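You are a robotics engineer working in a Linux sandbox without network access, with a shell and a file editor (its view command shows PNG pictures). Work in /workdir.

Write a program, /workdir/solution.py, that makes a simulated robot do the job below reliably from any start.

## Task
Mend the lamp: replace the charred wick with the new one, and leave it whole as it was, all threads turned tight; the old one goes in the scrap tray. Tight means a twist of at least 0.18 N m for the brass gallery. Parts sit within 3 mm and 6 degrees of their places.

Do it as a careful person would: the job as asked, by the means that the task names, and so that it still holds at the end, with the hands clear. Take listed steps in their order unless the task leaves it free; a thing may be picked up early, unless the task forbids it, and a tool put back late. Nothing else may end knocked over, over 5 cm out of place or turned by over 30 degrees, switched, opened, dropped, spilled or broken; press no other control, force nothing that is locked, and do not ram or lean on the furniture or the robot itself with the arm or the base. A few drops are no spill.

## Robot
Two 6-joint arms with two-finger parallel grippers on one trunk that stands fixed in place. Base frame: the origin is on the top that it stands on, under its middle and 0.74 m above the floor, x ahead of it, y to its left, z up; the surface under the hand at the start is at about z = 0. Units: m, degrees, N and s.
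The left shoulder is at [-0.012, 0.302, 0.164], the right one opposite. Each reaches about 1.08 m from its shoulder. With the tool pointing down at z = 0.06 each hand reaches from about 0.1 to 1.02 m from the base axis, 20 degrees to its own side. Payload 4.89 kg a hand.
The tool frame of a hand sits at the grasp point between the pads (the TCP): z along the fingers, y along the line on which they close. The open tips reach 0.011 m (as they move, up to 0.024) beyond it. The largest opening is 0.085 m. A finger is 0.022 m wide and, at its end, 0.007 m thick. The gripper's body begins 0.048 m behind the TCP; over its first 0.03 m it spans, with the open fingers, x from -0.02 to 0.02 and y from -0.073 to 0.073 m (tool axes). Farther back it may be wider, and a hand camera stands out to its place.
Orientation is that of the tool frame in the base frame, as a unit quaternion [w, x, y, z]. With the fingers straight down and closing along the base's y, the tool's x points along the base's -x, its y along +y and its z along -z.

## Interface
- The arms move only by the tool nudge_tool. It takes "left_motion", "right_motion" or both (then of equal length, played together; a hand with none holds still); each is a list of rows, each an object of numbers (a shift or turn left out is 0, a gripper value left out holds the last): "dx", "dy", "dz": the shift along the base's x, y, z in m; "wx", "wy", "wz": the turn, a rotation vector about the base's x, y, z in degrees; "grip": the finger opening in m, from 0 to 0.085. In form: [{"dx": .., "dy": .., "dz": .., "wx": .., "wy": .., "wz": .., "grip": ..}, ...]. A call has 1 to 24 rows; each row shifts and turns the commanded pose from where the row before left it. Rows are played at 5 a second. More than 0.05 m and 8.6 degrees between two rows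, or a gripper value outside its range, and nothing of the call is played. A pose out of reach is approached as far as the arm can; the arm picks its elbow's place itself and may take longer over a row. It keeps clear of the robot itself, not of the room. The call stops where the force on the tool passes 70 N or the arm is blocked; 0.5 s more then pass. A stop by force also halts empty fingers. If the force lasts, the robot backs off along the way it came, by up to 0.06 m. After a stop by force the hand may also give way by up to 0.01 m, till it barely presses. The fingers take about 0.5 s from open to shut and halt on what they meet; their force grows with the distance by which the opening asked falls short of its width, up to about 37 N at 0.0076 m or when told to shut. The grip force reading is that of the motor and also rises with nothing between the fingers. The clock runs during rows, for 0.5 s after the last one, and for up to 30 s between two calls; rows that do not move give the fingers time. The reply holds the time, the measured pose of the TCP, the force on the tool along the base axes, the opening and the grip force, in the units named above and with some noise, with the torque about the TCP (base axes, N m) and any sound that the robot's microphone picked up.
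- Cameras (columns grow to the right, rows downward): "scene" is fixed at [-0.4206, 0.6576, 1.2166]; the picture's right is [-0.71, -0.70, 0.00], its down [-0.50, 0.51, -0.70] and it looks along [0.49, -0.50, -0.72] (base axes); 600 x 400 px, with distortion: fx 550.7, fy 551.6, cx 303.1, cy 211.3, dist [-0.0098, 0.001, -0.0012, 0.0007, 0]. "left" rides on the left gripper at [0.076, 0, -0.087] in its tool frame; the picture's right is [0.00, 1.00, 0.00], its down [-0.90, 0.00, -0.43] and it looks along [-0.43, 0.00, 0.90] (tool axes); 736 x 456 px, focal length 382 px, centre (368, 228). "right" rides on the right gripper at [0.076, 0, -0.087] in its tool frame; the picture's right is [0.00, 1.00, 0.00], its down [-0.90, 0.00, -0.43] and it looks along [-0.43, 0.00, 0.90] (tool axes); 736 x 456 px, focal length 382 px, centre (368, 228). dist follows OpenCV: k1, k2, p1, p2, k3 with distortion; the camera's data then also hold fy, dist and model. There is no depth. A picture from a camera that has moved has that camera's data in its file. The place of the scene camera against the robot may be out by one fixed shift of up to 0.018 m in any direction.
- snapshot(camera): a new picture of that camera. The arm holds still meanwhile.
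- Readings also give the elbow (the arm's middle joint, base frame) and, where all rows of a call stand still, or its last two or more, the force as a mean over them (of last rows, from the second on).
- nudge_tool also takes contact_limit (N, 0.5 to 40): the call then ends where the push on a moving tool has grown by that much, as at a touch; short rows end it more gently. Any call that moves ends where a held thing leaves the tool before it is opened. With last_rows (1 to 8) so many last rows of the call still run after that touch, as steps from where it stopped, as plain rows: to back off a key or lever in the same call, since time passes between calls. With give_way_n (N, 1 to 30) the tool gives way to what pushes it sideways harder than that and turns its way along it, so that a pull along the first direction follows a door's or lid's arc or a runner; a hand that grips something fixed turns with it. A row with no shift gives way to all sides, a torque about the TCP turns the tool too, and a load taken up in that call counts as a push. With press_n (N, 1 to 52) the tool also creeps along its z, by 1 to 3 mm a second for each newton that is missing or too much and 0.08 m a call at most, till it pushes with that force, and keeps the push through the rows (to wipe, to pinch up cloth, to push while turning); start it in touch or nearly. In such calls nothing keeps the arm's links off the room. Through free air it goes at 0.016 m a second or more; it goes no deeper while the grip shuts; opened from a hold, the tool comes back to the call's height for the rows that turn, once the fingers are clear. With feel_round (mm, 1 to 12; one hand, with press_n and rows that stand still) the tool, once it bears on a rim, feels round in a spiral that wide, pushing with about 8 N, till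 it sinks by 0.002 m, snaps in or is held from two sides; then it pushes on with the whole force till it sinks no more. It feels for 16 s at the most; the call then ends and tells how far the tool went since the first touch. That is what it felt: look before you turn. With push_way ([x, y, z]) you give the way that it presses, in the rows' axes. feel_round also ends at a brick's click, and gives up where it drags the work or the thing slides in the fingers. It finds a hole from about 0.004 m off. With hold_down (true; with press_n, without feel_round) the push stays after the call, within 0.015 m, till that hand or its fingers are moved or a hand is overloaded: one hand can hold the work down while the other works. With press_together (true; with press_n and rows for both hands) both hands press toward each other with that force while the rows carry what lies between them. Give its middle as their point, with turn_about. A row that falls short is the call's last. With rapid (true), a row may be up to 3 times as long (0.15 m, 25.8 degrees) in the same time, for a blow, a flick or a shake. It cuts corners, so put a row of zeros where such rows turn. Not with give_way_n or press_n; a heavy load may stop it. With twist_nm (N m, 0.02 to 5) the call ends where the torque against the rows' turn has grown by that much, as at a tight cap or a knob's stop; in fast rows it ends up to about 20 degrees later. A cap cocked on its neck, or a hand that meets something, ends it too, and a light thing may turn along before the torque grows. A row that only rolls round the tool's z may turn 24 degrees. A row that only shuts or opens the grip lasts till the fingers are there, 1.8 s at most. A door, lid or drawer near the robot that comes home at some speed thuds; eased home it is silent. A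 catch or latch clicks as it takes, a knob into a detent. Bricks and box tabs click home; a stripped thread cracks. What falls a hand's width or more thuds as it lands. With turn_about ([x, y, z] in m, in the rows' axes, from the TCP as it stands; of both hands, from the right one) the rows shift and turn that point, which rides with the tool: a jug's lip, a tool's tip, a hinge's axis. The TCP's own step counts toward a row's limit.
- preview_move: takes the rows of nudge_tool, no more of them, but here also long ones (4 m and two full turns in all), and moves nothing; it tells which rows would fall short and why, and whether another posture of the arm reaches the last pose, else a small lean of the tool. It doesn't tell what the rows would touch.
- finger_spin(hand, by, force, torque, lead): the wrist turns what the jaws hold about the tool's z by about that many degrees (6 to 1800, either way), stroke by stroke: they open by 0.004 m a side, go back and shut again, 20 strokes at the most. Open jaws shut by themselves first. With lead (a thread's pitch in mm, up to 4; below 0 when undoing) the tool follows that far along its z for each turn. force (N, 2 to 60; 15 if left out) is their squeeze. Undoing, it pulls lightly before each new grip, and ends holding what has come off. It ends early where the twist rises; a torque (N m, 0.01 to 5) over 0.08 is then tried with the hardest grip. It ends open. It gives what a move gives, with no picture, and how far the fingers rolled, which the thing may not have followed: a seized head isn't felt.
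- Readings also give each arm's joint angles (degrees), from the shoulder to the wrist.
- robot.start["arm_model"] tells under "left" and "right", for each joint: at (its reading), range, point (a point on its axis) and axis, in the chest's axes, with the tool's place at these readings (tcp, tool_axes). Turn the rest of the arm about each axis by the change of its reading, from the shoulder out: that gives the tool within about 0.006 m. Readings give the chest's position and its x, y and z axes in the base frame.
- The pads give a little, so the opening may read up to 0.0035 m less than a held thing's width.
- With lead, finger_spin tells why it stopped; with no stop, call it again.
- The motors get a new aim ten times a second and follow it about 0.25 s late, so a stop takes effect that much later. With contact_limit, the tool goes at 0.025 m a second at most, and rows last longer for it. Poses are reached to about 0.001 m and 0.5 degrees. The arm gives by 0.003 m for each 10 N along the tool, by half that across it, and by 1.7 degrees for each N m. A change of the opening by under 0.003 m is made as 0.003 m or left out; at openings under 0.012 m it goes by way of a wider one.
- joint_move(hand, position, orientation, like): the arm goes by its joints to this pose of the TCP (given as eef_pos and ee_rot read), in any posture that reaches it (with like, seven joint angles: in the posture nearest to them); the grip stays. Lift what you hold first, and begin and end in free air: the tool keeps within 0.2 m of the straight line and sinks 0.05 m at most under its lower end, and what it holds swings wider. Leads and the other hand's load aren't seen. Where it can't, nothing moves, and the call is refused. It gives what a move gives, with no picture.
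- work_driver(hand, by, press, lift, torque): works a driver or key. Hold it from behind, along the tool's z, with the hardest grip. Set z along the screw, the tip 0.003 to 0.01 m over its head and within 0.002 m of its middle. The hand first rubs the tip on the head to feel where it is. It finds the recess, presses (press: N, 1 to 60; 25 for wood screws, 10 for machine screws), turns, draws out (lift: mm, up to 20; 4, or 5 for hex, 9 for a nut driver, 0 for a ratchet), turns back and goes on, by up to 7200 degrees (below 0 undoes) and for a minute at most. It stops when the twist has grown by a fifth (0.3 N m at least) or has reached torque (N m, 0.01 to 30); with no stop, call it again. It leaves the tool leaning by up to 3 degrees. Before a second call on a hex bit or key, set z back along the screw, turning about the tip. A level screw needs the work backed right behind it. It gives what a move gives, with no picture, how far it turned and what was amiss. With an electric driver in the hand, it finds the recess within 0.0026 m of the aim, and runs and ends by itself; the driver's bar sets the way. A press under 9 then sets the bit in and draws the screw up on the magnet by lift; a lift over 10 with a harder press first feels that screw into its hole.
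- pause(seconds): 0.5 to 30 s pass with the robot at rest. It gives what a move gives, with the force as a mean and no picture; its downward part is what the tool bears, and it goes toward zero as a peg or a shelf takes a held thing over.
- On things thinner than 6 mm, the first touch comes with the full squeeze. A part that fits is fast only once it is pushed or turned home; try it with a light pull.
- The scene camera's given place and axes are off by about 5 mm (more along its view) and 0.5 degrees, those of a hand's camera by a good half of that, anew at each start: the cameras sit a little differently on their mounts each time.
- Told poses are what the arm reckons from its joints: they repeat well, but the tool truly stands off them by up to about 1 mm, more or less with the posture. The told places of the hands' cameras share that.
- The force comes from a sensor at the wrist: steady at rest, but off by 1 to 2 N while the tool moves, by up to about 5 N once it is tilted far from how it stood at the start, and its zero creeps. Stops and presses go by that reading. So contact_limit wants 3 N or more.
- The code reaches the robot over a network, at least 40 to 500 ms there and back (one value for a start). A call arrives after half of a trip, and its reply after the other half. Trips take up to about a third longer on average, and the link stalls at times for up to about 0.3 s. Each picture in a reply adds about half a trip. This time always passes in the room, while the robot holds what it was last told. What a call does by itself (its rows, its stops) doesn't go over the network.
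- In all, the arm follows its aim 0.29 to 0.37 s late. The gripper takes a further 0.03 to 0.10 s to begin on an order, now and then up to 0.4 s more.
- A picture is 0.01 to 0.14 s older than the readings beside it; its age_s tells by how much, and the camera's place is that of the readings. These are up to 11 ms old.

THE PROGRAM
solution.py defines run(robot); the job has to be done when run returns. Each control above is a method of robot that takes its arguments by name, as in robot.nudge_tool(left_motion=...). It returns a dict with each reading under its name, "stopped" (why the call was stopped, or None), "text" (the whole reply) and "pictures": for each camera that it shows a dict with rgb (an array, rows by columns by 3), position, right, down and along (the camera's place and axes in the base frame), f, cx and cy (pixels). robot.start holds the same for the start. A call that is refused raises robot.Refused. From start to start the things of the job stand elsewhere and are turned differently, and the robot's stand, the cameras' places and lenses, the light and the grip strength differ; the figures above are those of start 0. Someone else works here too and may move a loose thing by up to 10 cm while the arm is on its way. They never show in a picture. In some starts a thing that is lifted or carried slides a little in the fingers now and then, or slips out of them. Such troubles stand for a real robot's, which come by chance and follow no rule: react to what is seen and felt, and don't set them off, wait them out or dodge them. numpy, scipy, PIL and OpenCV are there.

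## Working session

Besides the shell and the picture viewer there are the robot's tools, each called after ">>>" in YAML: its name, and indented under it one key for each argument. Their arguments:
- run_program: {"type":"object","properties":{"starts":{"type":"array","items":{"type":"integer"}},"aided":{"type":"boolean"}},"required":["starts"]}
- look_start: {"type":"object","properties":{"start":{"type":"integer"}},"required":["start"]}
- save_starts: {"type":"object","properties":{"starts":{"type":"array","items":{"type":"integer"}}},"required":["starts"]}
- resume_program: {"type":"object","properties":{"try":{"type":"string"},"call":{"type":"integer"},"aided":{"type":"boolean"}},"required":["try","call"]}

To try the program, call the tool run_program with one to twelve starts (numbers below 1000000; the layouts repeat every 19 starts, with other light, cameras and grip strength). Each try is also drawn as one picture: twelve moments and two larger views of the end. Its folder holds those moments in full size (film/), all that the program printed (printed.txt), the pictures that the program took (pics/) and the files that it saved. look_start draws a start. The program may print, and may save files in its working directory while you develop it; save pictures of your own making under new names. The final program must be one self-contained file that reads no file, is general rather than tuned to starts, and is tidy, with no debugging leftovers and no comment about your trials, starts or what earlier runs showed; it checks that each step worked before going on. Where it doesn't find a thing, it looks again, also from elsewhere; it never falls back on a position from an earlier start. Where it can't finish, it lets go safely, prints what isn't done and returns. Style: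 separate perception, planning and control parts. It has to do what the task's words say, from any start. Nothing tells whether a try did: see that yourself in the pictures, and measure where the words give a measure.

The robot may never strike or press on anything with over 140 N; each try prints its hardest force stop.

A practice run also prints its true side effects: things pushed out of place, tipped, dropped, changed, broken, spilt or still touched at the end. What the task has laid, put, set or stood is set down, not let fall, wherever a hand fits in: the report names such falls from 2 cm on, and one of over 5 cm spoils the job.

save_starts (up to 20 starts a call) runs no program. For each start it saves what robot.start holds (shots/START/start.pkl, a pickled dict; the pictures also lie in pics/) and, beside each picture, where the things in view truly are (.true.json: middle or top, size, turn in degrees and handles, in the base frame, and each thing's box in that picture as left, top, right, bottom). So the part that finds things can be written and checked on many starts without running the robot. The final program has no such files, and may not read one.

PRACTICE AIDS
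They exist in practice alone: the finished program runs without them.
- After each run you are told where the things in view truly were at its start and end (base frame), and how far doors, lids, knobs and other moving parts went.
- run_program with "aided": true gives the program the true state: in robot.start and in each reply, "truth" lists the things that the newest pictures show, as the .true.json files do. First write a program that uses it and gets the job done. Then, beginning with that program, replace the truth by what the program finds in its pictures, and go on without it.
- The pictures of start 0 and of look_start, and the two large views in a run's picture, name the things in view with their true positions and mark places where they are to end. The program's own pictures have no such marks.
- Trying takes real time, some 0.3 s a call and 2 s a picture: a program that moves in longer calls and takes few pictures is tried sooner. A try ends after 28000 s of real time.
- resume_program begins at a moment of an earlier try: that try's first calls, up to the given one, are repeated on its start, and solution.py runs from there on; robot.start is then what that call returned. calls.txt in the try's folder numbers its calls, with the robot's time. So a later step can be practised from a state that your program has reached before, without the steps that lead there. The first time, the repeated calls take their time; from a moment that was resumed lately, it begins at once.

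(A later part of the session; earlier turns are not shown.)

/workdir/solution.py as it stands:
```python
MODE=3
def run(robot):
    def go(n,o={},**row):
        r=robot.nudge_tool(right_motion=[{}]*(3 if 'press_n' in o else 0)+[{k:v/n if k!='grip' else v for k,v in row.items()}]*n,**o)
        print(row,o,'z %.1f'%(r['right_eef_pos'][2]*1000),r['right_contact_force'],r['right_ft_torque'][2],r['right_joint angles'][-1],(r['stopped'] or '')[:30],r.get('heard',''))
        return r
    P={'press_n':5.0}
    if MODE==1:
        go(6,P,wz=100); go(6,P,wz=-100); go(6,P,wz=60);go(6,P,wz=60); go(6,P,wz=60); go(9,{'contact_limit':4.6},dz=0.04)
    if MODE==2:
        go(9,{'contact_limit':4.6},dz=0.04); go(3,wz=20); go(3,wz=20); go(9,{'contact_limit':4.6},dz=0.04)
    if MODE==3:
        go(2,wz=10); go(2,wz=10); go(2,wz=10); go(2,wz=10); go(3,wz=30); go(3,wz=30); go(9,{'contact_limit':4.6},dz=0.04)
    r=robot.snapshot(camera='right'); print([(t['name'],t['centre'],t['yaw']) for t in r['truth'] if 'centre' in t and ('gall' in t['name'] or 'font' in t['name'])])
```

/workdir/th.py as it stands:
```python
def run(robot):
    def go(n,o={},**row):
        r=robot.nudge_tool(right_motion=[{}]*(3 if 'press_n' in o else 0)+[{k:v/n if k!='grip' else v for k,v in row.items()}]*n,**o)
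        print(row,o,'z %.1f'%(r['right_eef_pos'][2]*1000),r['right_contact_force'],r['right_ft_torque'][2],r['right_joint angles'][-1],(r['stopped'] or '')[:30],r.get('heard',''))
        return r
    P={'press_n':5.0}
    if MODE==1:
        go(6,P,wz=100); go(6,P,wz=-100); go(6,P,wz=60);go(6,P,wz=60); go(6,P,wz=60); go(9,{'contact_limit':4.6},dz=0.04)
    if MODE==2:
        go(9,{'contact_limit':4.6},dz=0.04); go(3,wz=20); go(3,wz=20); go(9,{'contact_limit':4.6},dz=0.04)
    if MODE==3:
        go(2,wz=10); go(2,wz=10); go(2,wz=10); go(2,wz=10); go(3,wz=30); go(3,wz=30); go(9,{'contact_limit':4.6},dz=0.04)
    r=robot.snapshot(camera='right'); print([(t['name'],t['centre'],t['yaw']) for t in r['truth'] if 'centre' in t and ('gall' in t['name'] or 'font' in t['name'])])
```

```bash
cd /workdir && cat src/e_ctrl.py src/z_debug.py
```

```text
# ---------------------------------------------------------------------------
# Control
# ---------------------------------------------------------------------------

class Arm:
    """One arm with its fingers and its camera."""
    STILL = np.zeros(6)
    WIDE = 0.085

    def __init__(self, robot, side):
        self.robot, self.side, self.reply = robot, side, robot.start
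        self.linkage = Linkage(robot.start, side)
        self.aim = self.tool  # the commanded pose, round which the measured one scatters
        self.mount, self.table_colour = np.zeros(6), None
        self.load = None

    def reading(self, name):
        return np.array(self.reply[f"{self.side}_{name}"], float)

    @property
    def tool(self):
        return Tool(self.reading("eef_pos"), Rotation.from_quat(np.roll(self.reading("ee_rot"), -1)).as_matrix())

    @property
    def opening(self):
        return float(self.reading("opening"))

    @property
    def carried(self):
        """The pose of the load in the base frame."""
        return self.tool.to_base(self.load.pose)

    @property
    def roll(self):
        return self.linkage.roll(self.tool)

    @property
    def torque(self):
        """The twist on the hand about the upright, anticlockwise from above."""
        return float(self.reading("ft_torque")[2])

    def _call(self, control, **arguments):
        try:
            return getattr(self.robot, control)(**arguments)
        except self.robot.Refused as refusal:
            raise Trouble(f"the robot refused a call ({refusal})") from refusal

    def _motion(self, rows):
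        keys = ("dx", "dy", "dz", "wx", "wy", "wz")
        return {f"{self.side}_motion": [dict(zip(keys, map(float, row))) for row in rows]}

    def _rows(self, tools):
        return [difference(a, b) for a, b in zip([self.aim] + tools, tools)]

    def play(self, rows, **options):
        """Plays rows of shifts and turns; returns whether they were stopped on the way."""
        rows = np.array(rows)
        rows[:, :3] = np.diff(rows[:, :3].cumsum(axis=0).round(4), axis=0, prepend=0)  # whole tenths of a millimetre
        for first in range(0, len(rows), 24):
            self.reply = self._call("nudge_tool", **self._motion(rows[first:first + 24]), **options)
            for row in rows[first:first + 24]:
                self.aim = Tool(self.aim.position + row[:3], turn(row[3:]) @ self.aim.rotation)
            stopped = self.reply["stopped"] or ""
            astray = "press_n" not in options and np.linalg.norm(self.aim.position - self.tool.position) > 0.012
            if stopped or astray:
                self.aim = self.tool
            if self.load and ("left the tool" in stopped or self.opening < self.load.width - 0.005):
                name, self.load = self.load.part.name, None
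                raise Trouble(f"the {name} slipped out of the fingers")
            if stopped:
                return True
            if astray:
                raise Trouble(f"the {self.side} hand did not get where it was sent")
        return False

    def can_follow(self, route, ends):
        sample = route[::-(1 + len(route) // 18)][::-1] + ends
        return "fall short" not in self._call("preview_move", **self._motion(self._rows(sample)))["text"]

    def follow(self, tools):
        """Moves through free air along these poses, and makes good what it misses the last one by."""
        for _ in range(3):
            if self.play(self._rows(tools) + [self.STILL]):
                break
            miss = difference(self.aim, self.tool)
            if np.linalg.norm(miss[:3]) < 0.0018 and np.linalg.norm(miss[3:]) < 1.5:
                self.aim = Tool(self.aim.position + 0.2 * miss[:3], turn(0.2 * miss[3:]) @ self.aim.rotation)
                return
            self.aim = self.tool
            tools = straight(self.aim, tools[-1], 0.01)
        raise Trouble(f"the {self.side} hand was held up on its way")

    def move(self, goal, step=0.025):
        self.follow(straight(self.aim, goal, step))

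    def slide(self, shift, step, limit=None):
        """Shifts the hand in a straight line; with a limit in newtons, returns whether it met that force."""
        start, way, count = self.aim, unit(shift), int(np.linalg.norm(shift) / step) + 1
        met = self.play([np.r_[shift / count, 0, 0, 0]] * count, **({} if limit is None else {"contact_limit": limit}))
        if met and "row's line" in self.reply["stopped"]:
            self.aim = start.shifted(way * (way @ (self.tool.position - start.position)))
        return met

    def draw_back(self):
        """Takes the hand back along its fingers, or straight up where the arm cannot do that."""
        try:
            self.slide(-0.06 * self.tool.rotation[:, 2], 0.005, 8.0)
        except Trouble:
            self.slide(0.06 * UP, 0.005, 8.0)

    def twist(self, degrees, step, **options):
        """Rolls the hand about its fingers, anticlockwise from above; returns how far, and if it was stopped."""
        count, before = int(np.ceil(abs(degrees) / step)) or 1, self.roll
        rows = [np.r_[0, 0, 0, -self.aim.rotation[:, 2] * degrees / count]] * count
        met = self.play([self.STILL] * (3 if "press_n" in options else 0) + rows, **options)
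        self.aim = Tool(level(self.aim.position, self.tool.position[2]), self.aim.rotation)
        return abs(self.roll - before), met

    def open_to(self, opening):
        self.reply = self._call("nudge_tool", **{f"{self.side}_motion": [{"grip": float(min(opening, self.WIDE))}]})

    def grip(self, part, pose):
        """Shuts the fingers on the part that stands in this pose."""
        width = part.width_in(pose)
        self.open_to(width - 0.01 if width > 0.022 else 0.0)
        if abs(self.opening - width) > 0.0045:
            raise Trouble(f"the fingers did not shut on the {part.name}")
        held = self.tool.to_tool(pose)
        self.load = Load(part, Pose(held.foot * [1, 0, 1], unit(held.axis * [1, 0, 1])), self.opening)

    def let_go(self):
        self.load = None
        self.open_to(self.opening + 0.014)

    def look(self):
        """Takes a picture, measures the load in it, and returns the view of all the rest."""
        picture = self._call("snapshot", camera=self.side)["pictures"][self.side]
        view = View(picture, self.mount, self.table_colour)
        self.table_colour = view.table_colour
        bodies = finger_screens(self.tool, self.opening)
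        if self.load:
            shape, between_pads = self.load.part.shape, view.behind(pad_screens(self.tool, self.opening))
            pose, share = in_fingers(between_pads, self.tool, shape, self.load.pose)
            if share > 0.3:
                self.load.pose = pose
            bodies.append(shape.hull(self.carried))
        return view.behind(bodies)


class Mover:
    """Brings the working hand about without touching anything."""

    def __init__(self, arm, other, world):
        self.arm, self.other, self.world = arm, other, world

    def rest_other(self):
        """Folds the other arm upright and turns its bulk away from the work."""
        other, linkage = self.other, self.other.linkage
        rest = linkage.posed(level(linkage.shoulder, 0.68) + 0.26 * heading(130), -30.0)
        other.follow(linkage.sweep(other.aim, rest, 0.045))
        self.world.other_arm = linkage.spheres(rest, Arm.WIDE)

    def _way(self, ends, opening):
        """Poses that lead to the first of the ends, if the arm can follow them and go on through the rest."""
        arm, way = self.arm, difference(self.arm.aim, ends[0])
        if np.linalg.norm(way[:2]) < 0.02 and np.linalg.norm(way[3:]) < 20:
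            route, room = straight(arm.aim, ends[0], 0.025), np.inf
        else:
            route, room = self.world.route(arm.aim, ends[0], opening, arm.load, 0.03 if arm.load else 0.045)
        return route if room > 0 and arm.can_follow(route, ends[1:]) else None

    def travel(self, goal):
        route = self._way([goal], self.arm.opening)
        if route is None:
            raise Blocked("there is no clear way for the hand")
        self.arm.follow(route)

    def choose(self, options, approach, opening, apart_from=()):
        """The cheapest of the (cost, tool) options that the arm can reach, with a little to spare."""
        options = self.world.roomy(options, approach, opening, self.arm.load, apart_from)
        for _ in range(min(len(options), 50)):
            tool = options.pop(np.argmin([cost for cost, _ in options]))[1]
            if self._way(approach(tool) + [tool.shifted(-0.012 * UP)], opening):
                return tool
            options = [(cost + likeness(tool, other), other) for cost, other in options]
        raise Blocked("the hand cannot get there")

    def go_to_best(self, options, apart_from=()):
        self.travel(self.choose(options, arriving, self.arm.opening, apart_from))

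    def go_over(self, place, height, apart_from=()):
        """Brings the hand upright over the place, or as near to that as there is room for."""
        self.go_to_best([(abs(roll - 60) / 120 + 20 * rise, self.arm.linkage.posed(level(place, height + rise), roll))
                         for roll in range(-120, 121, 30) for rise in (0.0, 0.08)], apart_from)

    def withdraw(self):
        """Takes the hand up and away from the things."""
        self.go_over(self.arm.linkage.shoulder + 0.34 * heading(35), 0.42)

# ---- development only
import pickle, traceback, time as _time
np.set_printoptions(suppress=True,precision=2,linewidth=200)
class Spy:
    def __init__(s,robot):
        s.r=robot; s.start=robot.start; s.Refused=robot.Refused; s.log=[]; s.n=0; s.T={}; s.rel={}; s.last=robot.start; s.m=None; s.events=[]; s.troubles=[]
        s.note(robot.start,'start')
    def note(s,r,name):
        if 'right_eef_pos' in r: s.last=r
        tcp=np.array(s.last['right_eef_pos']); q=s.last['right_ee_rot']; R=Rotation.from_quat(list(q[1:])+[q[0]]).as_matrix()
        for t in r.get('truth') or []:
            if 'centre' not in t: continue
            n=t['name']; c=np.array(t['centre']); old=s.T.get(n); s.T[n]=t
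            held=s.m and s.m.arm.load and s.m.arm.load.part.name.split()[-1] in n and (('wick' not in n) or s.m.arm.load.part.name==n)
            if held:
                rel=(c-tcp)@R
                if n in s.rel and (np.linalg.norm(rel-s.rel[n][0])>0.002 or abs(t['tilt']-s.rel[n][1])>2):
                    s.ev('SLIDE %s %s -> %s tilt %s at %s'%(n,s.rel[n][0]*1000,rel*1000,t['tilt'],tcp)); del s.rel[n]
                s.rel.setdefault(n,(rel,t['tilt']))
            else:
                if old and (np.linalg.norm(c-old['centre'])>0.003 or abs(t['tilt']-old['tilt'])>3):
                    s.ev('MOVE %s %s -> %s tilt %s yaw %s->%s tcp %s'%(n,old['centre'],t['centre'],t['tilt'],old['yaw'],t['yaw'],tcp))
                s.rel.pop(n,None)
    def ev(s,x):
        x='#%d t=%.0f %s'%(s.n,s.last['time_s'],x); s.events.append(x); print('EVENT',x)
    def __getattr__(s,name):
        def call(**kw):
            r=getattr(s.r,name)(**kw); s.n+=1
            k={a:b for a,b in r.items() if a!='pictures'}
            if r.get('pictures'): k['pictures']={c:{a:b for a,b in p.items() if a!='rgb'} for c,p in r['pictures'].items()}
            s.log.append((name,kw,k)); s.note(r,name)
            if name=='nudge_tool' and 'right_motion' in kw:
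                m=kw['right_motion']; tot=[sum(x.get(a,0) for x in m) for a in('dx','dy','dz','wz')]
                print('   #%d t=%.0f n=%d d=%s %s-> %s F %s Tz %s op %s %s %s %s'%(s.n,r['time_s'],len(m),np.array(tot)*[1000,1000,1000,1],{a:b for a,b in kw.items() if a!='right_motion'} or m[0].get('grip',''),np.array(r['right_eef_pos'])*1000,r['right_contact_force'],r['right_ft_torque'][2],r['right_opening'],r['right_grip_force'],(r['stopped'] or '')[:90],[ (a,r[a]) for a in r if 'sound' in a or 'reach' in a or 'heard' in a] or ''))
            if name=='preview_move': print('   #%d preview'%s.n,r['text'][:150])
            return r
        return call
def _trace(cls,name,show=None):
    f=getattr(cls,name)
    def g(self,*a,**k):
        if not show: print('>>',name,*[getattr(x,'name',getattr(x,'__name__','')) for x in a])
        r=f(self,*a,**k)
        if show: show(self,r,*a)
        return r
    setattr(cls,name,g)
for _n in ('take','park','scrap','fit','back_off','make_room','review','give_up','unscrew','screw_tight'): _trace(Mender,_n)
for _n in ('survey','calibrate','locate','search'): _trace(Scout,_n)
_last={}
def _cand(*a,**k):
    r=_cand0(*a,**k); _last['q']=[round(float(f[1]),2) for f in r]; return r
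_cand0=candidates; candidates=_cand
_trace(Scout,'find_lamp',lambda s,r,*a:print('  lamp',r,s.world.lamp and s.world.lamp.foot*1000,_last.get('q')))
_trace(Scout,'find_tray',lambda s,r,*a:print('  tray',r,s.world.tray))
_trace(Scout,'find_loose',lambda s,r,p,*a:print('  found',p.name,r,r and (s.world.loose[p].foot*1000,s.world.loose[p].axis)))
_trace(Scout,'find_lodged',lambda s,r,p:print('  lodged',p.name,r,r and (s.world.loose[p].foot*1000,s.world.loose[p].axis)))
_trace(Scout,'is_in_place',lambda s,r,p:print('  inplace',p.name,r,s.world.loose[p].foot*1000,s.world.loose[p].axis,_last.get('q')))
_trace(Mover,'choose',lambda s,r,*a:print('  chose',r.position*1000,'roll %.0f lean %.0f'%(s.arm.linkage.roll(r),tilt_of(-r.rotation[:,2]))))
_trace(Mender,'insert',lambda s,r,p,o:print('  INSERT',p.name,r,'%.1f'%((s.arm.carried.foot[2]-p.seat)*1000)) or r or _spy[-1].troubles.append('stuck '+p.name))
_if=in_fingers
def in_fingers(*a):
    r=_if(*a); print('  held',r[0].foot*1000,np.degrees(r[0].axis[:2]),'q %.2f'%r[1]); return r
_il=in_lamp
def in_lamp(v,p,l):
    r=_il(v,p,l); print('  top',p.name,r and ((r.foot-level(l.foot,p.seat))*1000,'%.1f'%tilt_of(r.axis))); return r
_cal=calibrate
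def calibrate(*a):
    r=_cal(*a); print('  calib %.2f'%r[2]); return r
_ti=Trouble.__init__; _spy=[]
def _t2(self,*a):
    _ti(self,*a); print('TROUBLE',*a)
    if _spy: _spy[-1].troubles.append('#%d %s'%(_spy[-1].n,a[0]))
Trouble.__init__=_t2
_run=run
def run(robot):
    spy=Spy(robot); _spy.append(spy); init=Mender.__init__
    def i2(self,r): init(self,r); spy.m=self
    Mender.__init__=i2; t=_time.process_time()
    try: _run(spy)
    except Exception as e: spy.troubles.append(repr(e)); traceback.print_exc(file=__import__('sys').stdout)
    finally:
        pickle.dump(({a:b for a,b in robot.start.items() if a!='pictures'},spy.log),open('log.pkl','wb'))
        print('mount',spy.m.arm.mount*([1000]*3+[1]*3),'cpu %.0f'%(_time.process_time()-t)); print(' '*2700); print('EVENTS',len(spy.events),'TROUBLES',spy.troubles)
```

```bash
cd /workdir && cat src/d_plan.py
```

```text
# ---------------------------------------------------------------------------
# Planning
# ---------------------------------------------------------------------------

def chain(start, end, radius, count):
    """Spheres, as rows of x, y, z and radius, along a line."""
    return np.c_[np.linspace(start, end, count), np.full(count, radius)]


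def sphere_gaps(points, spheres):
    """For each point its distance from the nearest of the spheres."""
    return (np.linalg.norm(points[:, None] - spheres[:, :3], axis=2) - spheres[:, 3]).min(axis=1, initial=np.inf)


def finger_tip(opening):
    """How far the finger tips reach beyond the grasp point."""
    return np.interp(opening, [0.024, 0.054, 0.07, 0.085], [0.0245, 0.0206, 0.017, 0.011])


def hand_spheres(tool, opening):
    """Spheres that cover the fingers, the gripper's body and the camera."""
    tip, gap = finger_tip(opening), opening / 2
    half = [(x, gap + 0.005, tip - back, 0.006) for x in (-0.006, 0.006) for back in (0.006, 0.016, 0.028)]
    half += [(0, gap + 0.014, tip - 0.045, 0.017), (0, 0.026 + 0.6 * gap, -0.045, 0.021),
             (0, 0.045, -0.068, 0.021), (0.08, 0.02, -0.102, 0.026)]
    body = [(0, 0, -0.068, 0.021), (0, 0, -0.112, 0.04), (0, 0, -0.15, 0.045), (0, 0, -0.195, 0.045),
            (0.045, 0, -0.125, 0.025)]
    spheres = np.vstack([half, np.array(half) * [1, -1, 1, 1], body])
    return np.c_[tool.position + spheres[:, :3] @ tool.rotation.T, spheres[:, 3]]


def finger_screens(tool, opening):
    """For each finger the corners of a body that covers it in the hand camera's picture."""
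    tip, gap = finger_tip(opening) + 0.002, opening / 2
    pad = [(x, y, z) for x in (-0.012, 0.012) for y in (gap - 0.001, gap + 0.009) for z in (tip, tip - 0.04)]
    link = [(x, y, z) for x in (-0.02, 0.02) for y, z in
            ((gap + 0.003, tip - 0.035), (gap + 0.026, tip - 0.035), (0.075, -0.055), (gap + 0.003, -0.055))]
    return [tool.position + np.array(corners) * [1, side, 1] @ tool.rotation.T
            for corners in (pad, link) for side in (-1, 1)]


def pad_screens(tool, opening):
    """Only the near halves of the pads, which is all that hides a thing between them."""
    tip, gap = finger_tip(opening) + 0.001, opening / 2
    pad = [(x, y, z) for x in (0.004, 0.012) for y in (gap - 0.0003, gap + 0.012) for z in (tip, tip - 0.038)]
    return [tool.position + np.array(pad) * [1, side, 1] @ tool.rotation.T for side in (-1, 1)]


class Linkage:
    """The geometry of one arm with its elbow up."""
    UPPER, FORE, ASIDE, KNUCKLE, WRIST = 0.425, 0.392, 0.134, 0.1, 0.242

    def __init__(self, start, side):
        self.shoulder = np.add(start["chest position"], start["arm_model"][side]["point"][0])
        self.hand = 1.0 if side == "right" else -1.0

    def plane(self, tool):
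        """The azimuth of the plane in which the arm bends."""
        wrist = level(tool.backed(self.WRIST).position - self.shoulder)
        return bearing(wrist) - self.hand * np.degrees(np.arcsin(min(1.0, self.ASIDE / np.linalg.norm(wrist))))

    def roll(self, tool):
        """The last joint's angle: nought with the camera on the shoulder's side."""
        upright = tipped(-tool.rotation[:, 2]).T @ tool.rotation
        return wrap(bearing(upright[:, 0]) - self.plane(tool) - 180.0)

    def posed(self, position, roll, back=UP):
        """The hand at this place and roll, with its back end pointing the given way."""
        plane = self.plane(Tool(position, tipped(back) @ facing(0.0)))
        return Tool(position, tipped(back) @ facing(plane + 180.0 + roll))

    def spheres(self, tool, opening):
        """Spheres that cover the arm from the shoulder to the finger tips."""
        ahead = heading(self.plane(tool))
        aside = self.hand * np.cross(UP, ahead)
        wrist = tool.backed(self.WRIST).position
        knuckle = wrist - self.KNUCKLE * unit(self.hand * np.cross(tool.rotation[:, 2], aside))
        reach = knuckle - self.ASIDE * aside - self.shoulder
        span = np.linalg.norm(reach)
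        cosine = (self.UPPER ** 2 + span ** 2 - self.FORE ** 2) / (2 * self.UPPER * span)
        rise = np.arctan2(reach[2], reach @ ahead) + np.arccos(np.clip(cosine, -1.0, 1.0))
        elbow = self.shoulder + self.UPPER * (np.cos(rise) * ahead + np.sin(rise) * UP)
        return np.vstack([chain(self.shoulder + 0.138 * aside, elbow + 0.138 * aside, 0.065, 8),
                          chain(elbow, self.shoulder + reach, 0.05, 9),
                          chain(self.shoulder + reach, knuckle, 0.05, 4), chain(knuckle, wrist, 0.055, 3),
                          hand_spheres(tool, opening)])

    def sweep(self, start, goal, step):
        """Poses from start to goal on an arc round the shoulder, one for each row."""
        def values(tool):
            offset = tool.position - self.shoulder
            return np.r_[bearing(offset), np.hypot(*offset[:2]), offset[2], self.roll(tool), -tool.rotation[:, 2]]
        first, last = values(start), values(goal)
        count = max(1, int(np.linalg.norm(goal.position - start.position) / step))
        while True:
            tools = [self.posed(self.shoulder + v[1] * heading(v[0]) + v[2] * UP, v[3], unit(v[4:]))
                     for v in np.linspace(first, last, count + 1)]
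            rows = np.array([difference(a, b) for a, b in zip(tools, tools[1:])])
            excess = max(np.linalg.norm(rows[:, :3], axis=1).max() / step,
                         np.linalg.norm(rows[:, 3:], axis=1).max() / 8.0)
            if excess <= 1.0:
                return tools[1:]
            count = int(count * excess) + 1


def difference(start, goal):
    """The shift and the turn that take one pose of the hand to another."""
    return np.r_[goal.position - start.position,
                 Rotation.from_matrix(goal.rotation @ start.rotation.T).as_rotvec(degrees=True)]


def straight(start, goal, step):
    """Poses from start to goal on a straight line, one for each row."""
    way = difference(start, goal)
    count = int(max(np.linalg.norm(way[:3]) / step, np.linalg.norm(way[3:]) / 8.0)) + 1
    return [Tool(start.position + way[:3] * k / count, turn(way[3:] * k / count) @ start.rotation)
            for k in range(1, count + 1)]


def arriving(tool):
    """The end of a way that leads to a pose in free air."""
    return [tool]


def entering(tool):
    """The end of a way that comes in along the fingers."""
    return [tool.backed(back) for back in (0.15, 0.11, 0.07, 0.03, 0.0)]


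def lowering(tool):
    """The end of a way that comes down from above."""
    return [tool.shifted(height * UP) for height in (0.1, 0.06, 0.03, 0.0)]


def pushing(tool):
    """The end of a way that comes in along the fingers and then goes sideways."""
    return entering(tool) + [tool.shifted(way * tool.rotation[:, 1]) for way in (0.02, 0.04, 0.06)]


def likeness(one, other):
    """1 for equal poses of the hand, falling towards 0 as they differ."""
    way = difference(one, other)
    return float(np.exp(-np.sum((way / ([0.03] * 3 + [15.0, 15.0, 60.0])) ** 2)))


@dataclass
class Load:
    """A part in the fingers, with its pose in the tool's frame."""
    part: Part
    pose: Pose
    width: float

    @property
    def lean(self):
        """The angle between the part's axis and the fingers."""
        return tilt_of(-self.pose.axis)

    def setting(self, pose, near):
        """The pose of the hand that puts the part into this pose, turned least from the rotation near."""
        rotation = tipped(pose.axis, near @ self.pose.axis) @ near
        return Tool(pose.foot - rotation @ self.pose.foot, rotation)


def grasp_of(part, pose, azimuth, lean=0.0, sunk=0.008):
    """The pose of the hand that takes the part.

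    A leaning hand reaches across the part's axis by sunk, and no corner of its pads comes nearer to the foot.
    """
    rotation = tipped(pose.axis) @ facing(azimuth, lean)
    fingers, tip = rotation[:, 2], finger_tip(part.width)
    along = fingers @ pose.axis
    across = fingers - along * pose.axis
    tips = pose.at(part.hold - tip + 0.012 * np.linalg.norm(across) + 0.02 * max(along, 0.0)) + sunk * across
    return Tool(tips - tip * fingers, rotation)


def crosswise_grasps(part, pose, floor):
    """The ways of taking a lying part near its top, as (cost, tool); the cheap ones let the hand stand it upright."""
    tilt, yaw = tilt_of(pose.axis), bearing(pose.axis)
    options = [(max(lean, tilt - lean) / 20 + 3 * (lean > 70) - 200 * sunk,
                grasp_of(part, pose, yaw + 90 + 90 * side, side * lean, sunk))
               for side in (1, -1) for lean in range(25, 126, 10) for sunk in (0.008, 0.006, 0.004, 0.002)]
    return [(cost, tool) for cost, tool in options if tilt_of(-tool.rotation[:, 2]) < 62
            and tool.backed(-finger_tip(part.width)).position[2] - 0.011 * abs(tool.rotation[2, 0]) > floor + 0.002]


def grasps(part, pose, floor):
    """The ways of taking a loose part that stands, is upturned or lies, as (cost, tool)."""
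    flipped = pose.flipped(part.shape.height)
    if tilt_of(pose.axis) < 30:
        return [(abs(lean) / 12, grasp_of(part, pose, azimuth, lean))
                for azimuth in range(0, 360, 15) for lean in (0, 12, -12, 24, -24, 36)]
    if tilt_of(flipped.axis) < 30:
        foot_up, lean = Pose(flipped.at(0.004), flipped.axis), 125 - max(part.lying)
        return [(0.0, grasp_of(part, foot_up, azimuth, side * lean, 0.004))
                for azimuth in range(0, 360, 15) for side in (1, -1)]
    by_foot = crosswise_grasps(part, flipped, floor) if abs(part.foot_width - part.width) < 0.002 else []
    return crosswise_grasps(part, pose, floor) + [(cost + 8.0, tool) for cost, tool in by_foot]


class World:
    """What is known to stand where, and the room that this leaves for the working arm."""
    MAST = np.vstack([chain((0.01, 0, 0.1), (-0.15, 0, 0.72), 0.025, 16),
                      chain((-0.06, 0, 0.085), (0.055, 0, 0.085), 0.035, 5), [[0, 0, 0.02, 0.055]]])

    def __init__(self, linkage):
        self.linkage = linkage
        self.lamp = self.tray = self.leaflet = self.table = None
        self.fitted = [OLD_WICK, GALLERY, THIMBLE, CHIMNEY, SHADE]
        self.loose = {}
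        self.other_arm = np.zeros((0, 4))

    @property
    def lamp_shape(self):
        return lamp_with(*self.fitted)

    def forget(self, part):
        self.loose.pop(part, None)
        self.fitted = [other for other in self.fitted if other is not part]

    def is_seated(self, part, pose):
        return np.linalg.norm(pose.foot - level(self.lamp.foot, part.seat)) < 0.0027 and tilt_of(pose.axis) < 5

    def is_behind_lamp(self, part, eye):
        """Whether the lamp hides much of this loose part from the eye."""
        points = part.shape.hull(self.loose[part])
        return self.lamp_shape.hides(points - self.lamp.foot, eye - self.lamp.foot).mean() > 0.3

    def neighbours(self, part):
        """The parked parts that stand close to this loose one, the nearest first."""
        middle = self.loose[part].at(part.shape.height / 2)[None]
        gaps = {other: other.shape.distance(pose, middle)[0] for other, pose in self.loose.items()}
        return [other for other in sorted(gaps, key=gaps.get) if other not in (part, OLD_WICK) and gaps[other] < 0.12]

    def bodies(self, apart_from):
        """For each tall thing but this part, points that span it."""
        bodies = [part.shape.hull(pose, 0.002) for part, pose in self.loose.items() if part is not apart_from]
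        if self.leaflet is not None:
            cut = [(-LEAFLET_SIZE[1] / 2, 0.0), (LEAFLET_SIZE[1] / 2, 0.0), LEAFLET_TOP]
            bodies.append(np.array([self.leaflet.point(end * LEAFLET_SIZE[0], across) + height * UP
                                    for end in (-0.5, 0.5) for across, height in cut]))
        return bodies + [self.lamp_shape.hull(self.lamp, 0.002)]

    def gaps(self, spheres, apart_from=()):
        """For each sphere its distance from the nearest thing."""
        points = spheres[:, :3]
        gaps = [sphere_gaps(points, self.MAST), sphere_gaps(points, self.other_arm)]
        gaps += [part.shape.distance(pose, points) for part, pose in self.loose.items() if part not in apart_from]
        if self.lamp is not None and FONT not in apart_from:
            gaps.append(self.lamp_shape.distance(self.lamp, points))
        if self.table is not None:
            gaps.append(self.table.far_edge - points[:, 0])
        if self.tray is not None:
            beyond = (np.abs(self.tray.local(points)[:, :2]) - np.divide(TRAY_SIZE, 2)).max(axis=1)
            gaps.append(np.hypot(beyond, np.maximum(points[:, 2] - TRAY_HEIGHT, 0)))
        if self.leaflet is not None:
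            along, across, height = self.leaflet.local(points).T
            run, rise = unit(np.array([LEAFLET_TOP[0] + LEAFLET_SIZE[1] / 2, LEAFLET_TOP[1]]))
            face = run * height - rise * (across + LEAFLET_SIZE[1] / 2)
            cut = np.max([face, across - LEAFLET_SIZE[1] / 2, height - LEAFLET_TOP[1]], axis=0)
            gaps.append(np.hypot(np.maximum(cut, 0), np.maximum(np.abs(along) - LEAFLET_SIZE[0] / 2, 0)) - 0.008)
        return np.min(gaps, axis=0) - spheres[:, 3]

    def clearance(self, tools, opening, load=None, apart_from=()):
        """The least room round the working arm in these poses."""
        spheres = np.vstack([self.linkage.spheres(tool, opening) for tool in tools])
        if (spheres[:, 2] - spheres[:, 3]).min() < 0.001:
            return -1.0
        if load is not None:
            points = np.vstack([load.part.shape.hull(tool.to_base(load.pose)) for tool in tools])
            spheres = np.vstack([spheres, np.c_[points, np.zeros(len(points))]])
        return self.gaps(spheres, apart_from).min()

    def route(self, start, goal, opening, load, step):
        """Poses that lead up from start, over everything on the table and down to goal."""
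        def depth(tool):
            spheres = hand_spheres(tool, opening)
            lowest = (spheres[:, 2] - spheres[:, 3]).min()
            if load is not None:
                lowest = min(lowest, load.part.shape.hull(tool.to_base(load.pose))[:, 2].min())
            return tool.position[2] - lowest

        over = max(CHIMNEY.shape.height, self.lamp_shape.height) + 0.03 + max(depth(start), depth(goal))
        best, most = None, -np.inf
        for height in max(over, start.position[2], goal.position[2]) + np.arange(0, 0.19, 0.03):
            first, last = (Tool(level(tool.position, height), tool.rotation) for tool in (start, goal))
            arc = self.linkage.sweep(first, last, step)
            room = self.clearance(arc[::2], opening, load)
            if room > most + 0.002:
                best, most = straight(start, first, step) + [first] + arc + [last] + straight(last, goal, step), room
            if room > 0.015:
                break
        return best, most

    def roomy(self, options, approach, opening, load=None, apart_from=()):
        """Those of the (cost, tool) options that leave room for the approach; tight ones cost more."""
        kept = []
        for cost, tool in options:
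            roll = abs(self.linkage.roll(tool))
            room = self.clearance(approach(tool), opening, load, apart_from) if roll < 150 else 0.0
            if room > 0.003:
                kept.append((cost + roll / 900 + max(0.0, 0.035 - room) / 0.012, tool))
        return kept

    def over_lamp(self, height, roll):
        return self.linkage.posed(level(self.lamp.foot, height), roll)

    def free_rolls(self, height, opening):
        """The ends of the widest range through which the hand can roll over the lamp."""
        runs = [[]]
        for roll in range(-150, 151, 15):
            if self.clearance([self.over_lamp(height, roll)], opening, apart_from=(FONT,)) > 0.005:
                runs[-1].append(roll)
            else:
                runs.append([])
        widest = max(runs, key=len)
        if len(widest) < 7:
            raise Blocked("there is no room for the hand to turn over the lamp")
        return widest[0], widest[-1]

    def free_spots(self, part):
        """Places on bare table for setting the part down, the best first."""
        bare = cv2.distanceTransform((self.table.cells > 0).astype(np.uint8), cv2.DIST_L2, 5) * self.table.CELL
        spots = self.table.points[::3, ::3][bare[::3, ::3] > part.shape.radius + 0.03]
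        from_shoulder = np.linalg.norm(level(self.linkage.shoulder) - spots, axis=1)
        spots = spots[(from_shoulder > 0.33) & (from_shoulder < 0.7) & (spots[:, 0] > 0.2)]
        room = np.min([self.gaps(np.c_[spots + height * UP, np.full(len(spots), radius)])
                       for height, radius in ((0.02, part.shape.radius), (0.11, 0.06), (0.2, 0.06))], axis=0)
        cost = np.linalg.norm(spots - level(self.lamp.foot), axis=1) - 8 * np.minimum(room, 0.11)
        return spots[np.argsort(cost)][:120:20]

    def pushes(self, part):
        """Ways of pushing a fallen part with shut fingers, as (cost, tool); the cheap ones lead into the open."""
        pose, options = self.loose[part], []
        middle = pose.at(part.shape.height / 2)
        for azimuth, lean in product(range(0, 360, 15), range(-48, 49, 12)) if tilt_of(pose.axis) > 30 else ():
            rotation = facing(azimuth, lean)
            edge, way, fingers = rotation.T
            behind = ((middle - part.shape.hull(pose)) @ way).max() + 0.013
            tips = floor_under(middle, self.tray) - behind * way + (0.003 + 0.011 * abs(edge[2])) * UP
            goal = middle + 0.05 * way
            room = min(self.gaps(chain(goal, goal + 0.1 * UP, 0.0, 3), (part,)).min(), 0.1)
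            options.append((abs(lean) / 30 - 100 * room, Tool(tips - finger_tip(0.0) * fingers, rotation)))
        return options

    def settings(self, load, place, step):
        """Ways of putting the load down here, as (cost, tool).

        Upright is best. A cramped arm leaves it a little tipped, so that it rights itself. A part
        that is held crosswise or upturned may be laid down where it is easier to take. The last
        resort is to leave it as it hangs in the fingers.
        """
        part, options = load.part, []
        for near in map(facing, range(0, 360, step)):
            yaw = bearing(near @ load.pose.axis) if load.lean > 10 else bearing(place - self.linkage.shoulder)
            costs = {part.steady: 2.0, 0.0: 0.0}
            if load.lean > 45:
                costs[load.lean] = 20.0
                for tilt in part.lying:
                    again = grasp_of(part, part.shape.resting(place, tilt, yaw), yaw + 180, tilt - 35, 0.0)
                    for cost, _ in self.roomy([(3.0 + tilt / 18, again)], entering, part.width):
                        costs[tilt] = cost
                        if load.lean > 120:
                            costs[tilt + 20] = cost + 1.5
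            options += [(cost, load.setting(part.shape.resting(place, tilt, yaw), near))
                        for tilt, cost in costs.items()]
        return options
```

```bash
cd /workdir && cat src/a_head.py src/b_things.py
```

```text
"""Mend the oil lamp: take it apart, change the wick and build it up again.

The file has four parts: what the things look like, perception, planning and
control, followed by the job that ties them together. Lengths are in metres,
angles in degrees, and places in the robot's base frame.
"""
import copy
from dataclasses import dataclass
from functools import lru_cache
from itertools import product

import cv2
import numpy as np
from scipy.spatial.transform import Rotation

UP = np.array([0.0, 0.0, 1.0])


class Trouble(Exception):
    """A step did not work."""


class Blocked(Trouble):
    """There is no way for the hand to do what is wanted."""


def unit(v):
    return v / np.linalg.norm(v, axis=-1, keepdims=True)


def heading(degrees):
    """The level unit vector at this angle from the base's x axis."""
    a = np.radians(degrees)
    return np.array([np.cos(a), np.sin(a), 0.0])


def bearing(v):
    """The angle of a vector from the base's x axis, seen from above."""
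    return float(np.degrees(np.arctan2(v[1], v[0])))


def wrap(degrees):
    return (degrees + 180.0) % 360.0 - 180.0


def turn(vector):
    """The rotation matrix of a rotation vector in degrees."""
    return Rotation.from_rotvec(vector, degrees=True).as_matrix()


def level(p, z=0.0):
    """The point at height z straight above or below p."""
    return np.array([p[0], p[1], z], float)


def tipped(axis, start=UP):
    """The shortest rotation that takes the direction start to this axis."""
    hinge = np.cross(start, axis)
    sine = np.linalg.norm(hinge)
    if sine < 1e-9:
        return np.eye(3) if start @ axis > 0 else turn([180.0, 0.0, 0.0])
    return turn(hinge / sine * np.degrees(np.arctan2(sine, start @ axis)))


def tilt_of(axis):
    return float(np.degrees(np.arccos(np.clip(axis[2], -1.0, 1.0))))


@dataclass
class Pose:
    """Where a round thing is: the middle of its foot and the way its axis points."""
    foot: np.ndarray
    axis: np.ndarray

    def at(self, height):
        return self.foot + self.axis * height

    def flipped(self, length):
        """The pose of a thing of this length that lies in the same place, end for end."""
        return Pose(self.at(length), -self.axis)

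    def moved(self, change):
        """Shifted by the first three values, and its axis tipped by the last two."""
        return Pose(self.foot + change[:3], unit(self.axis + tipped(self.axis)[:, :2] @ change[3:5]))


def standing(foot):
    return Pose(np.array(foot, float), UP)


@dataclass
class Tool:
    """A pose of a hand: its grasp point, and its axes as columns."""
    position: np.ndarray
    rotation: np.ndarray

    def shifted(self, shift):
        return Tool(self.position + shift, self.rotation)

    def backed(self, distance):
        return self.shifted(-distance * self.rotation[:, 2])

    def following(self, old, new):
        """This pose carried along with a thing that has shifted and turned on the table."""
        spin = turn(UP * (bearing(new.axis) - bearing(old.axis)))
        return Tool(new.foot + spin @ (self.position - old.foot), spin @ self.rotation)

    def to_base(self, pose):
        return Pose(self.position + self.rotation @ pose.foot, self.rotation @ pose.axis)

    def to_tool(self, pose):
        return Pose((pose.foot - self.position) @ self.rotation, pose.axis @ self.rotation)


def facing(azimuth, lean=0.0):
    """Fingers down with the camera on the side of azimuth; the hand leans over to that side."""
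    x = heading(azimuth)
    y = np.cross(-UP, x)
    return turn(-lean * y) @ np.c_[x, y, -UP]


# ---------------------------------------------------------------------------
# The things
# ---------------------------------------------------------------------------

class Shape:
    """A solid of revolution that stands on z = 0.

    An outline runs anticlockwise round a cut through the solid, as corners
    (radius, height) in millimetres. A corner with a third value is a rim that
    shows as a line in pictures. Glass outlines hide nothing behind them.
    """
    CELL = 0.00025

    def __init__(self, *outlines, glass=()):
        self.outlines, self.glass = list(outlines), list(glass)
        loops = [np.array([c[:2] for c in o]) / 1000.0 for o in self.outlines + self.glass]
        self.corners = np.vstack(loops)
        self.sides = np.vstack([np.roll(o, -1, axis=0) - o for o in loops])
        self.sides_before = np.vstack([o - np.roll(o, 1, axis=0) for o in loops])
        self.rims = np.array([len(c) > 2 for o in self.outlines + self.glass for c in o])
        self.radius, self.height = self.corners.max(axis=0)
        self.outer = cv2.convexHull(self.corners.astype(np.float32))[:, 0]
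        solid = np.zeros((int(self.height / self.CELL) + 4, int(self.radius / self.CELL) + 4), np.uint8)
        for loop in loops[:len(self.outlines)]:
            cv2.fillPoly(solid, [np.round(loop / self.CELL).astype(np.int32)], 1)
        self.solid = cv2.erode(solid, np.ones((3, 3), np.uint8)).astype(bool)

    def carrying(self, other, height):
        """This shape with another one standing on its axis at the given height."""
        def raised(outlines):
            return [[(c[0], c[1] + 1000.0 * height) + c[2:] for c in o] for o in outlines]
        return Shape(*self.outlines, *raised(other.outlines), glass=self.glass + raised(other.glass))

    def edges(self, eye, spacing):
        """Points and directions of the rims and contours that show from the eye."""
        points, directions = [], []
        reach, facing = np.hypot(eye[0], eye[1]), np.arctan2(eye[1], eye[0])
        for (r, z), side, before, rim in zip(self.corners, self.sides, self.sides_before, self.rims):
            if r > 0:
                a = np.linspace(0, 2 * np.pi, int(np.clip(2 * np.pi * r / spacing, 24, 144)), endpoint=False)
                front = [s[1] * (reach * np.cos(a) - r) - s[0] * (eye[2] - z) > 0 for s in (side, before)]
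                a = a[(front[0] | front[1]) if rim else (front[0] ^ front[1])] + facing
                points.append(np.c_[r * np.cos(a), r * np.sin(a), np.full(len(a), z)])
                directions.append(np.c_[-np.sin(a), np.cos(a), np.zeros(len(a))])
            count = int(np.linalg.norm(side) / spacing)
            if count and side[1] > 1e-6:
                cosine = (r + side[0] / side[1] * (eye[2] - z)) / max(reach, 1e-6)
                along = (np.arange(count)[:, None] + 0.5) / count * side + (r, z)
                for a in facing + np.arccos(cosine) * np.array([-1, 1]) if abs(cosine) < 1 else ():
                    spin = np.array([[np.cos(a), np.sin(a), 0.0], UP])
                    points.append(along @ spin)
                    directions.append(np.tile(unit(side) @ spin, (count, 1)))
        points, directions = np.vstack(points), np.vstack(directions)
        shown = ~self.hides(points, eye)
        return points[shown], directions[shown]

    def hides(self, points, eye):
        """Whether the solid lies between each point and the eye."""
        steps = np.arange(0.001, np.hypot(2 * self.radius, self.height), 0.0012, dtype=np.float32)
        rays = unit(eye - points).astype(np.float32)
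        way = points.astype(np.float32)[:, None] + rays[:, None] * steps[:, None]
        rows = np.clip(way[..., 2] / self.CELL + 0.5, -1, self.solid.shape[0] - 1)
        columns = np.minimum(np.hypot(way[..., 0], way[..., 1]) / self.CELL + 0.5, self.solid.shape[1] - 1)
        return self.solid[np.floor(rows).astype(int), columns.astype(int)].any(axis=1)

    def rings(self, pose, corners=None):
        """For each corner of the outline a ring of points round the solid in this pose."""
        corners = self.corners if corners is None else corners
        points = np.stack([corners[:, :1] * heading(a) + corners[:, 1:] * UP for a in range(0, 360, 30)], axis=1)
        return pose.foot + points @ tipped(pose.axis).T

    def hull(self, pose, margin=0.0):
        """Points that span the solid in this pose, with a margin all round."""
        grown = self.outer + margin * np.sign(self.outer - (0.0, self.height / 2))
        return self.rings(pose, grown).reshape(-1, 3)

    def resting(self, place, tilt=0.0, yaw=0.0):
        """The pose on a level floor, with its middle over the place and its top tilted towards yaw."""
        sine, cosine = np.sin(np.radians(tilt)), np.cos(np.radians(tilt))
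        aside = sine * heading(yaw) if tilt else np.zeros(3)
        return Pose(place - aside * self.height / 2 + UP * (self.outer @ (sine, -cosine)).max(), aside + cosine * UP)

    def distance(self, pose, points):
        """How far each point is from the solid's surface."""
        height = (points - pose.foot) @ pose.axis
        radius = np.linalg.norm(points - pose.foot - height[:, None] * pose.axis, axis=1)
        offset = np.c_[radius, height][:, None] - self.corners
        share = np.clip((offset * self.sides).sum(axis=2) / (self.sides ** 2).sum(axis=1), 0, 1)
        return np.linalg.norm(offset - share[..., None] * self.sides, axis=2).min(axis=1)


@dataclass(frozen=True, eq=False)
class Part:
    """A part of the lamp that comes off."""
    name: str
    shape: Shape
    seat: float     # height of its foot in the lamp
    hold: float     # height of the hand's grasp point over its foot
    width: float    # its width between the fingers
    weight: float   # in newtons
    colours: tuple  # least and greatest warmth, greenness and lightness, against the table's
    steady: float   # a tilt from which it safely rights itself
    fallen: tuple   # the tilts at which it rests when it has fallen over
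    plain: float    # the least share of its edges that a picture must show

    @property
    def lying(self):
        """The tilts at which it rests on its side."""
        return [tilt for tilt in self.fallen if tilt < 180]

    @property
    def foot_width(self):
        return 2 * self.shape.corners[self.shape.corners[:, 1] == 0, 0].max()

    def width_in(self, pose):
        """Its width where the fingers take it in this pose; upturned, that is at its foot."""
        return self.foot_width if tilt_of(pose.axis) > 150 else self.width


RIM = "rim"
FONT = Shape(
    [(0, 0), (59.5, 0), (59.5, 4), (20, 22), (20, 30), (46, 38), (58, 52), (58, 64), (49.3, 77.7), (34, 85),
     (22, 88, RIM), (21.9, 96.8, RIM), (14.3, 96.8, RIM), (14.3, 85), (8, 85), (8, 128.5), (6.5, 130),
     (4.6, 128.3, RIM), (4.6, 100), (0, 100)],
    [(65, 111.8, RIM), (77.7, 111.8), (77.7, 122.5, RIM), (74.9, 122.7, RIM), (73, 119), (73, 115),
     (64.8, 114.8, RIM)])
SLEEVE = Shape([(8.4, 0), (12, 0, RIM), (12, 7.2, RIM), (12, 36, RIM), (8.4, 36, RIM)])

OLD_WICK = Part(
    "charred wick", SLEEVE, seat=0.085, hold=0.042, width=0.024, weight=0.1,
    colours=((0.25, -0.1, -4), (1.2, 0.2, 2)), steady=12, fallen=(90,), plain=0.4)
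NEW_WICK = Part(
    "new wick", SLEEVE, seat=0.085, hold=0.042, width=0.024, weight=0.1,
    colours=((0.3, -0.05, -1), (0.9, 0.15, 2)), steady=12, fallen=(90, 180), plain=0.5)
GALLERY = Part(
    "gallery",
    Shape([(22.5, 0, RIM), (27, 0, RIM), (26.9, 38, RIM), (24.3, 38, RIM), (23, 35), (23, 25), (17, 25),
           (17, 37.3, RIM), (13, 42.8, RIM), (9.2, 42.8, RIM), (9.2, 38), (12.8, 36), (12.8, 12.5, RIM),
           (22.5, 12.5, RIM)]),
    seat=0.085, hold=0.037, width=0.054, weight=1.1,
    colours=((0.8, 0.05, -4), (4, 0.8, 2)), steady=12, fallen=(90, 180), plain=0.45)
THIMBLE = Part(
    "thimble",
    Shape([(0, 0), (4, 0, RIM), (4, 12), (12.9, 12.2, RIM), (13, 13.6, RIM), (8.9, 15), (8.8, 28.5),
           (7.6, 30.2, RIM), (0, 30.2)]),
    seat=0.118, hold=0.0415, width=0.018, weight=0.2,
    colours=((0.25, -0.05, -1.5), (0.8, 0.15, 2)), steady=0, fallen=(54, 105, 180), plain=0.5)
CHIMNEY = Part(
    "chimney",
    Shape(glass=[[(19, 0), (21, 0), (22, 14), (27, 28), (28.4, 40), (24.7, 54), (19.3, 72),
                  (19.4, 135, RIM), (16.2, 135, RIM), (16.2, 72), (25, 40)]]),
    seat=0.110, hold=0.115, width=0.0385, weight=1.2,
    colours=((0.08, -0.02, -0.6), (0.45, 0.1, 0.8)), steady=0, fallen=(95.4,), plain=0.38)
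SHADE = Part(
    "shade",
    Shape([(68, 0), (72, 0, RIM), (71.6, 12.3), (66.8, 28), (57.3, 44.2), (44, 58), (27.8, 72.5),
           (28, 88, RIM), (23.8, 88, RIM), (24.3, 73, RIM), (41, 56), (54, 42), (63, 27)]),
    seat=0.115, hold=0.093, width=0.056, weight=2.8,
    colours=((-1, 0.18, -3), (0.5, 2, 2)), steady=0, fallen=(), plain=0.53)

LEDGES = ((0.005, 0.097), (0.039, 0.097), (0.043, 0.085))  # radius and height at which a part may lodge on the font
PITCH, THREAD_TURN = 0.002, 1080.0  # the gallery's thread
THREAD_RISE = PITCH * THREAD_TURN / 360
TRAY_SIZE, TRAY_HEIGHT, TRAY_FLOOR = (0.13, 0.10), 0.025, 0.004
LEAFLET_SIZE, LEAFLET_TOP = (0.42, 0.193), (0.056, 0.265)  # the top edge lies behind the middle


@lru_cache(maxsize=None)
def lamp_with(*parts):
    """The shape of the font with these parts in their seats."""
    return lamp_with(*parts[:-1]).carrying(parts[-1].shape, parts[-1].seat) if parts else FONT
```

```bash
cd /workdir && (echo MODE=1; cat th.py) > solution.py && sed -n 275,290p runs/037_start210/calls.txt | cut -c1-220
```

```text
275 528.5 s nudge_tool
276 528.8 s preview_move
277 529.1 s preview_move
278 530.5 s nudge_tool
279 530.8 s snapshot
280 534.9 s nudge_tool
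281 536.3 s nudge_tool
282 537.6 s nudge_tool
283 541.0 s nudge_tool
284 542.4 s nudge_tool
285 547.4 s nudge_tool
286 548.7 s nudge_tool
287 549.9 s nudge_tool
288 551.7 s nudge_tool
289 555.3 s nudge_tool
290 556.7 s nudge_tool
```

>>> resume_program:
  try: "037_start210"
  call: 284
  aided: true

```text
start 210: the program ran to its end; ended at 559 s after 7 calls; force stops 0; side effects: oil gallery is still touched; picture: runs/039_start210/film.png
truly, at the start (base frame, m): new wick middle [0.269, 0.145, 0.018], turned 140.0 degrees; glass chimney middle [0.15, 0.0, 0.178], turned -90.0 degrees; green shade middle [0.15, 0.0, 0.159], turned -90.0 degrees; scrap tray top [0.264, -0.187, 0.004], turned -120.0 degrees; leaflet middle [0.444, 0.34, 0.133], turned -96.0 degrees
truly, at the end (base frame, m): new wick middle [0.269, 0.145, 0.018], turned 140.0 degrees; perforated thimble middle [0.205, 0.255, 0.015], turned -150.0 degrees; glass chimney middle [0.445, -0.045, 0.068], turned -179.0 degrees; green shade middle [0.43, -0.36, 0.044], turned 136.0 degrees; brass gallery middle [0.15, 0.001, 0.116], turned -174.0 degrees; oil lamp font middle [0.151, 0.0, 0.065], turned -10.0 degrees; leaflet middle [0.444, 0.34, 0.133], turned -96.0 degrees
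{'wz': 100} {'press_n': 5.0} z 123.7 [-0.6, -2.2, 3.9] -0.38 50.5  
{'wz': -100} {'press_n': 5.0} z 122.9 [3.6, 1.8, 3.0] 0.05 149.6  
{'wz': 60} {'press_n': 5.0} z 123.3 [0.0, -2.2, 7.2] -0.03 90.0  
{'wz': 60} {'press_n': 5.0} z 123.5 [-0.4, -2.0, 3.9] -0.02 30.0  
{'wz': 60} {'press_n': 5.0} z 123.7 [2.9, -2.0, 3.6] -0.03 -29.7  
{'dz': 0.04} {'contact_limit': 4.6} z 127.5 [1.1, -1.3, 0.3] 0.01 -29.7 stopped in row 4 (right hand): 
[('brass gallery', [0.15, 0.001, 0.117], -174.0), ('oil lamp font', [0.151, 0.0, 0.065], -10.0)]
```

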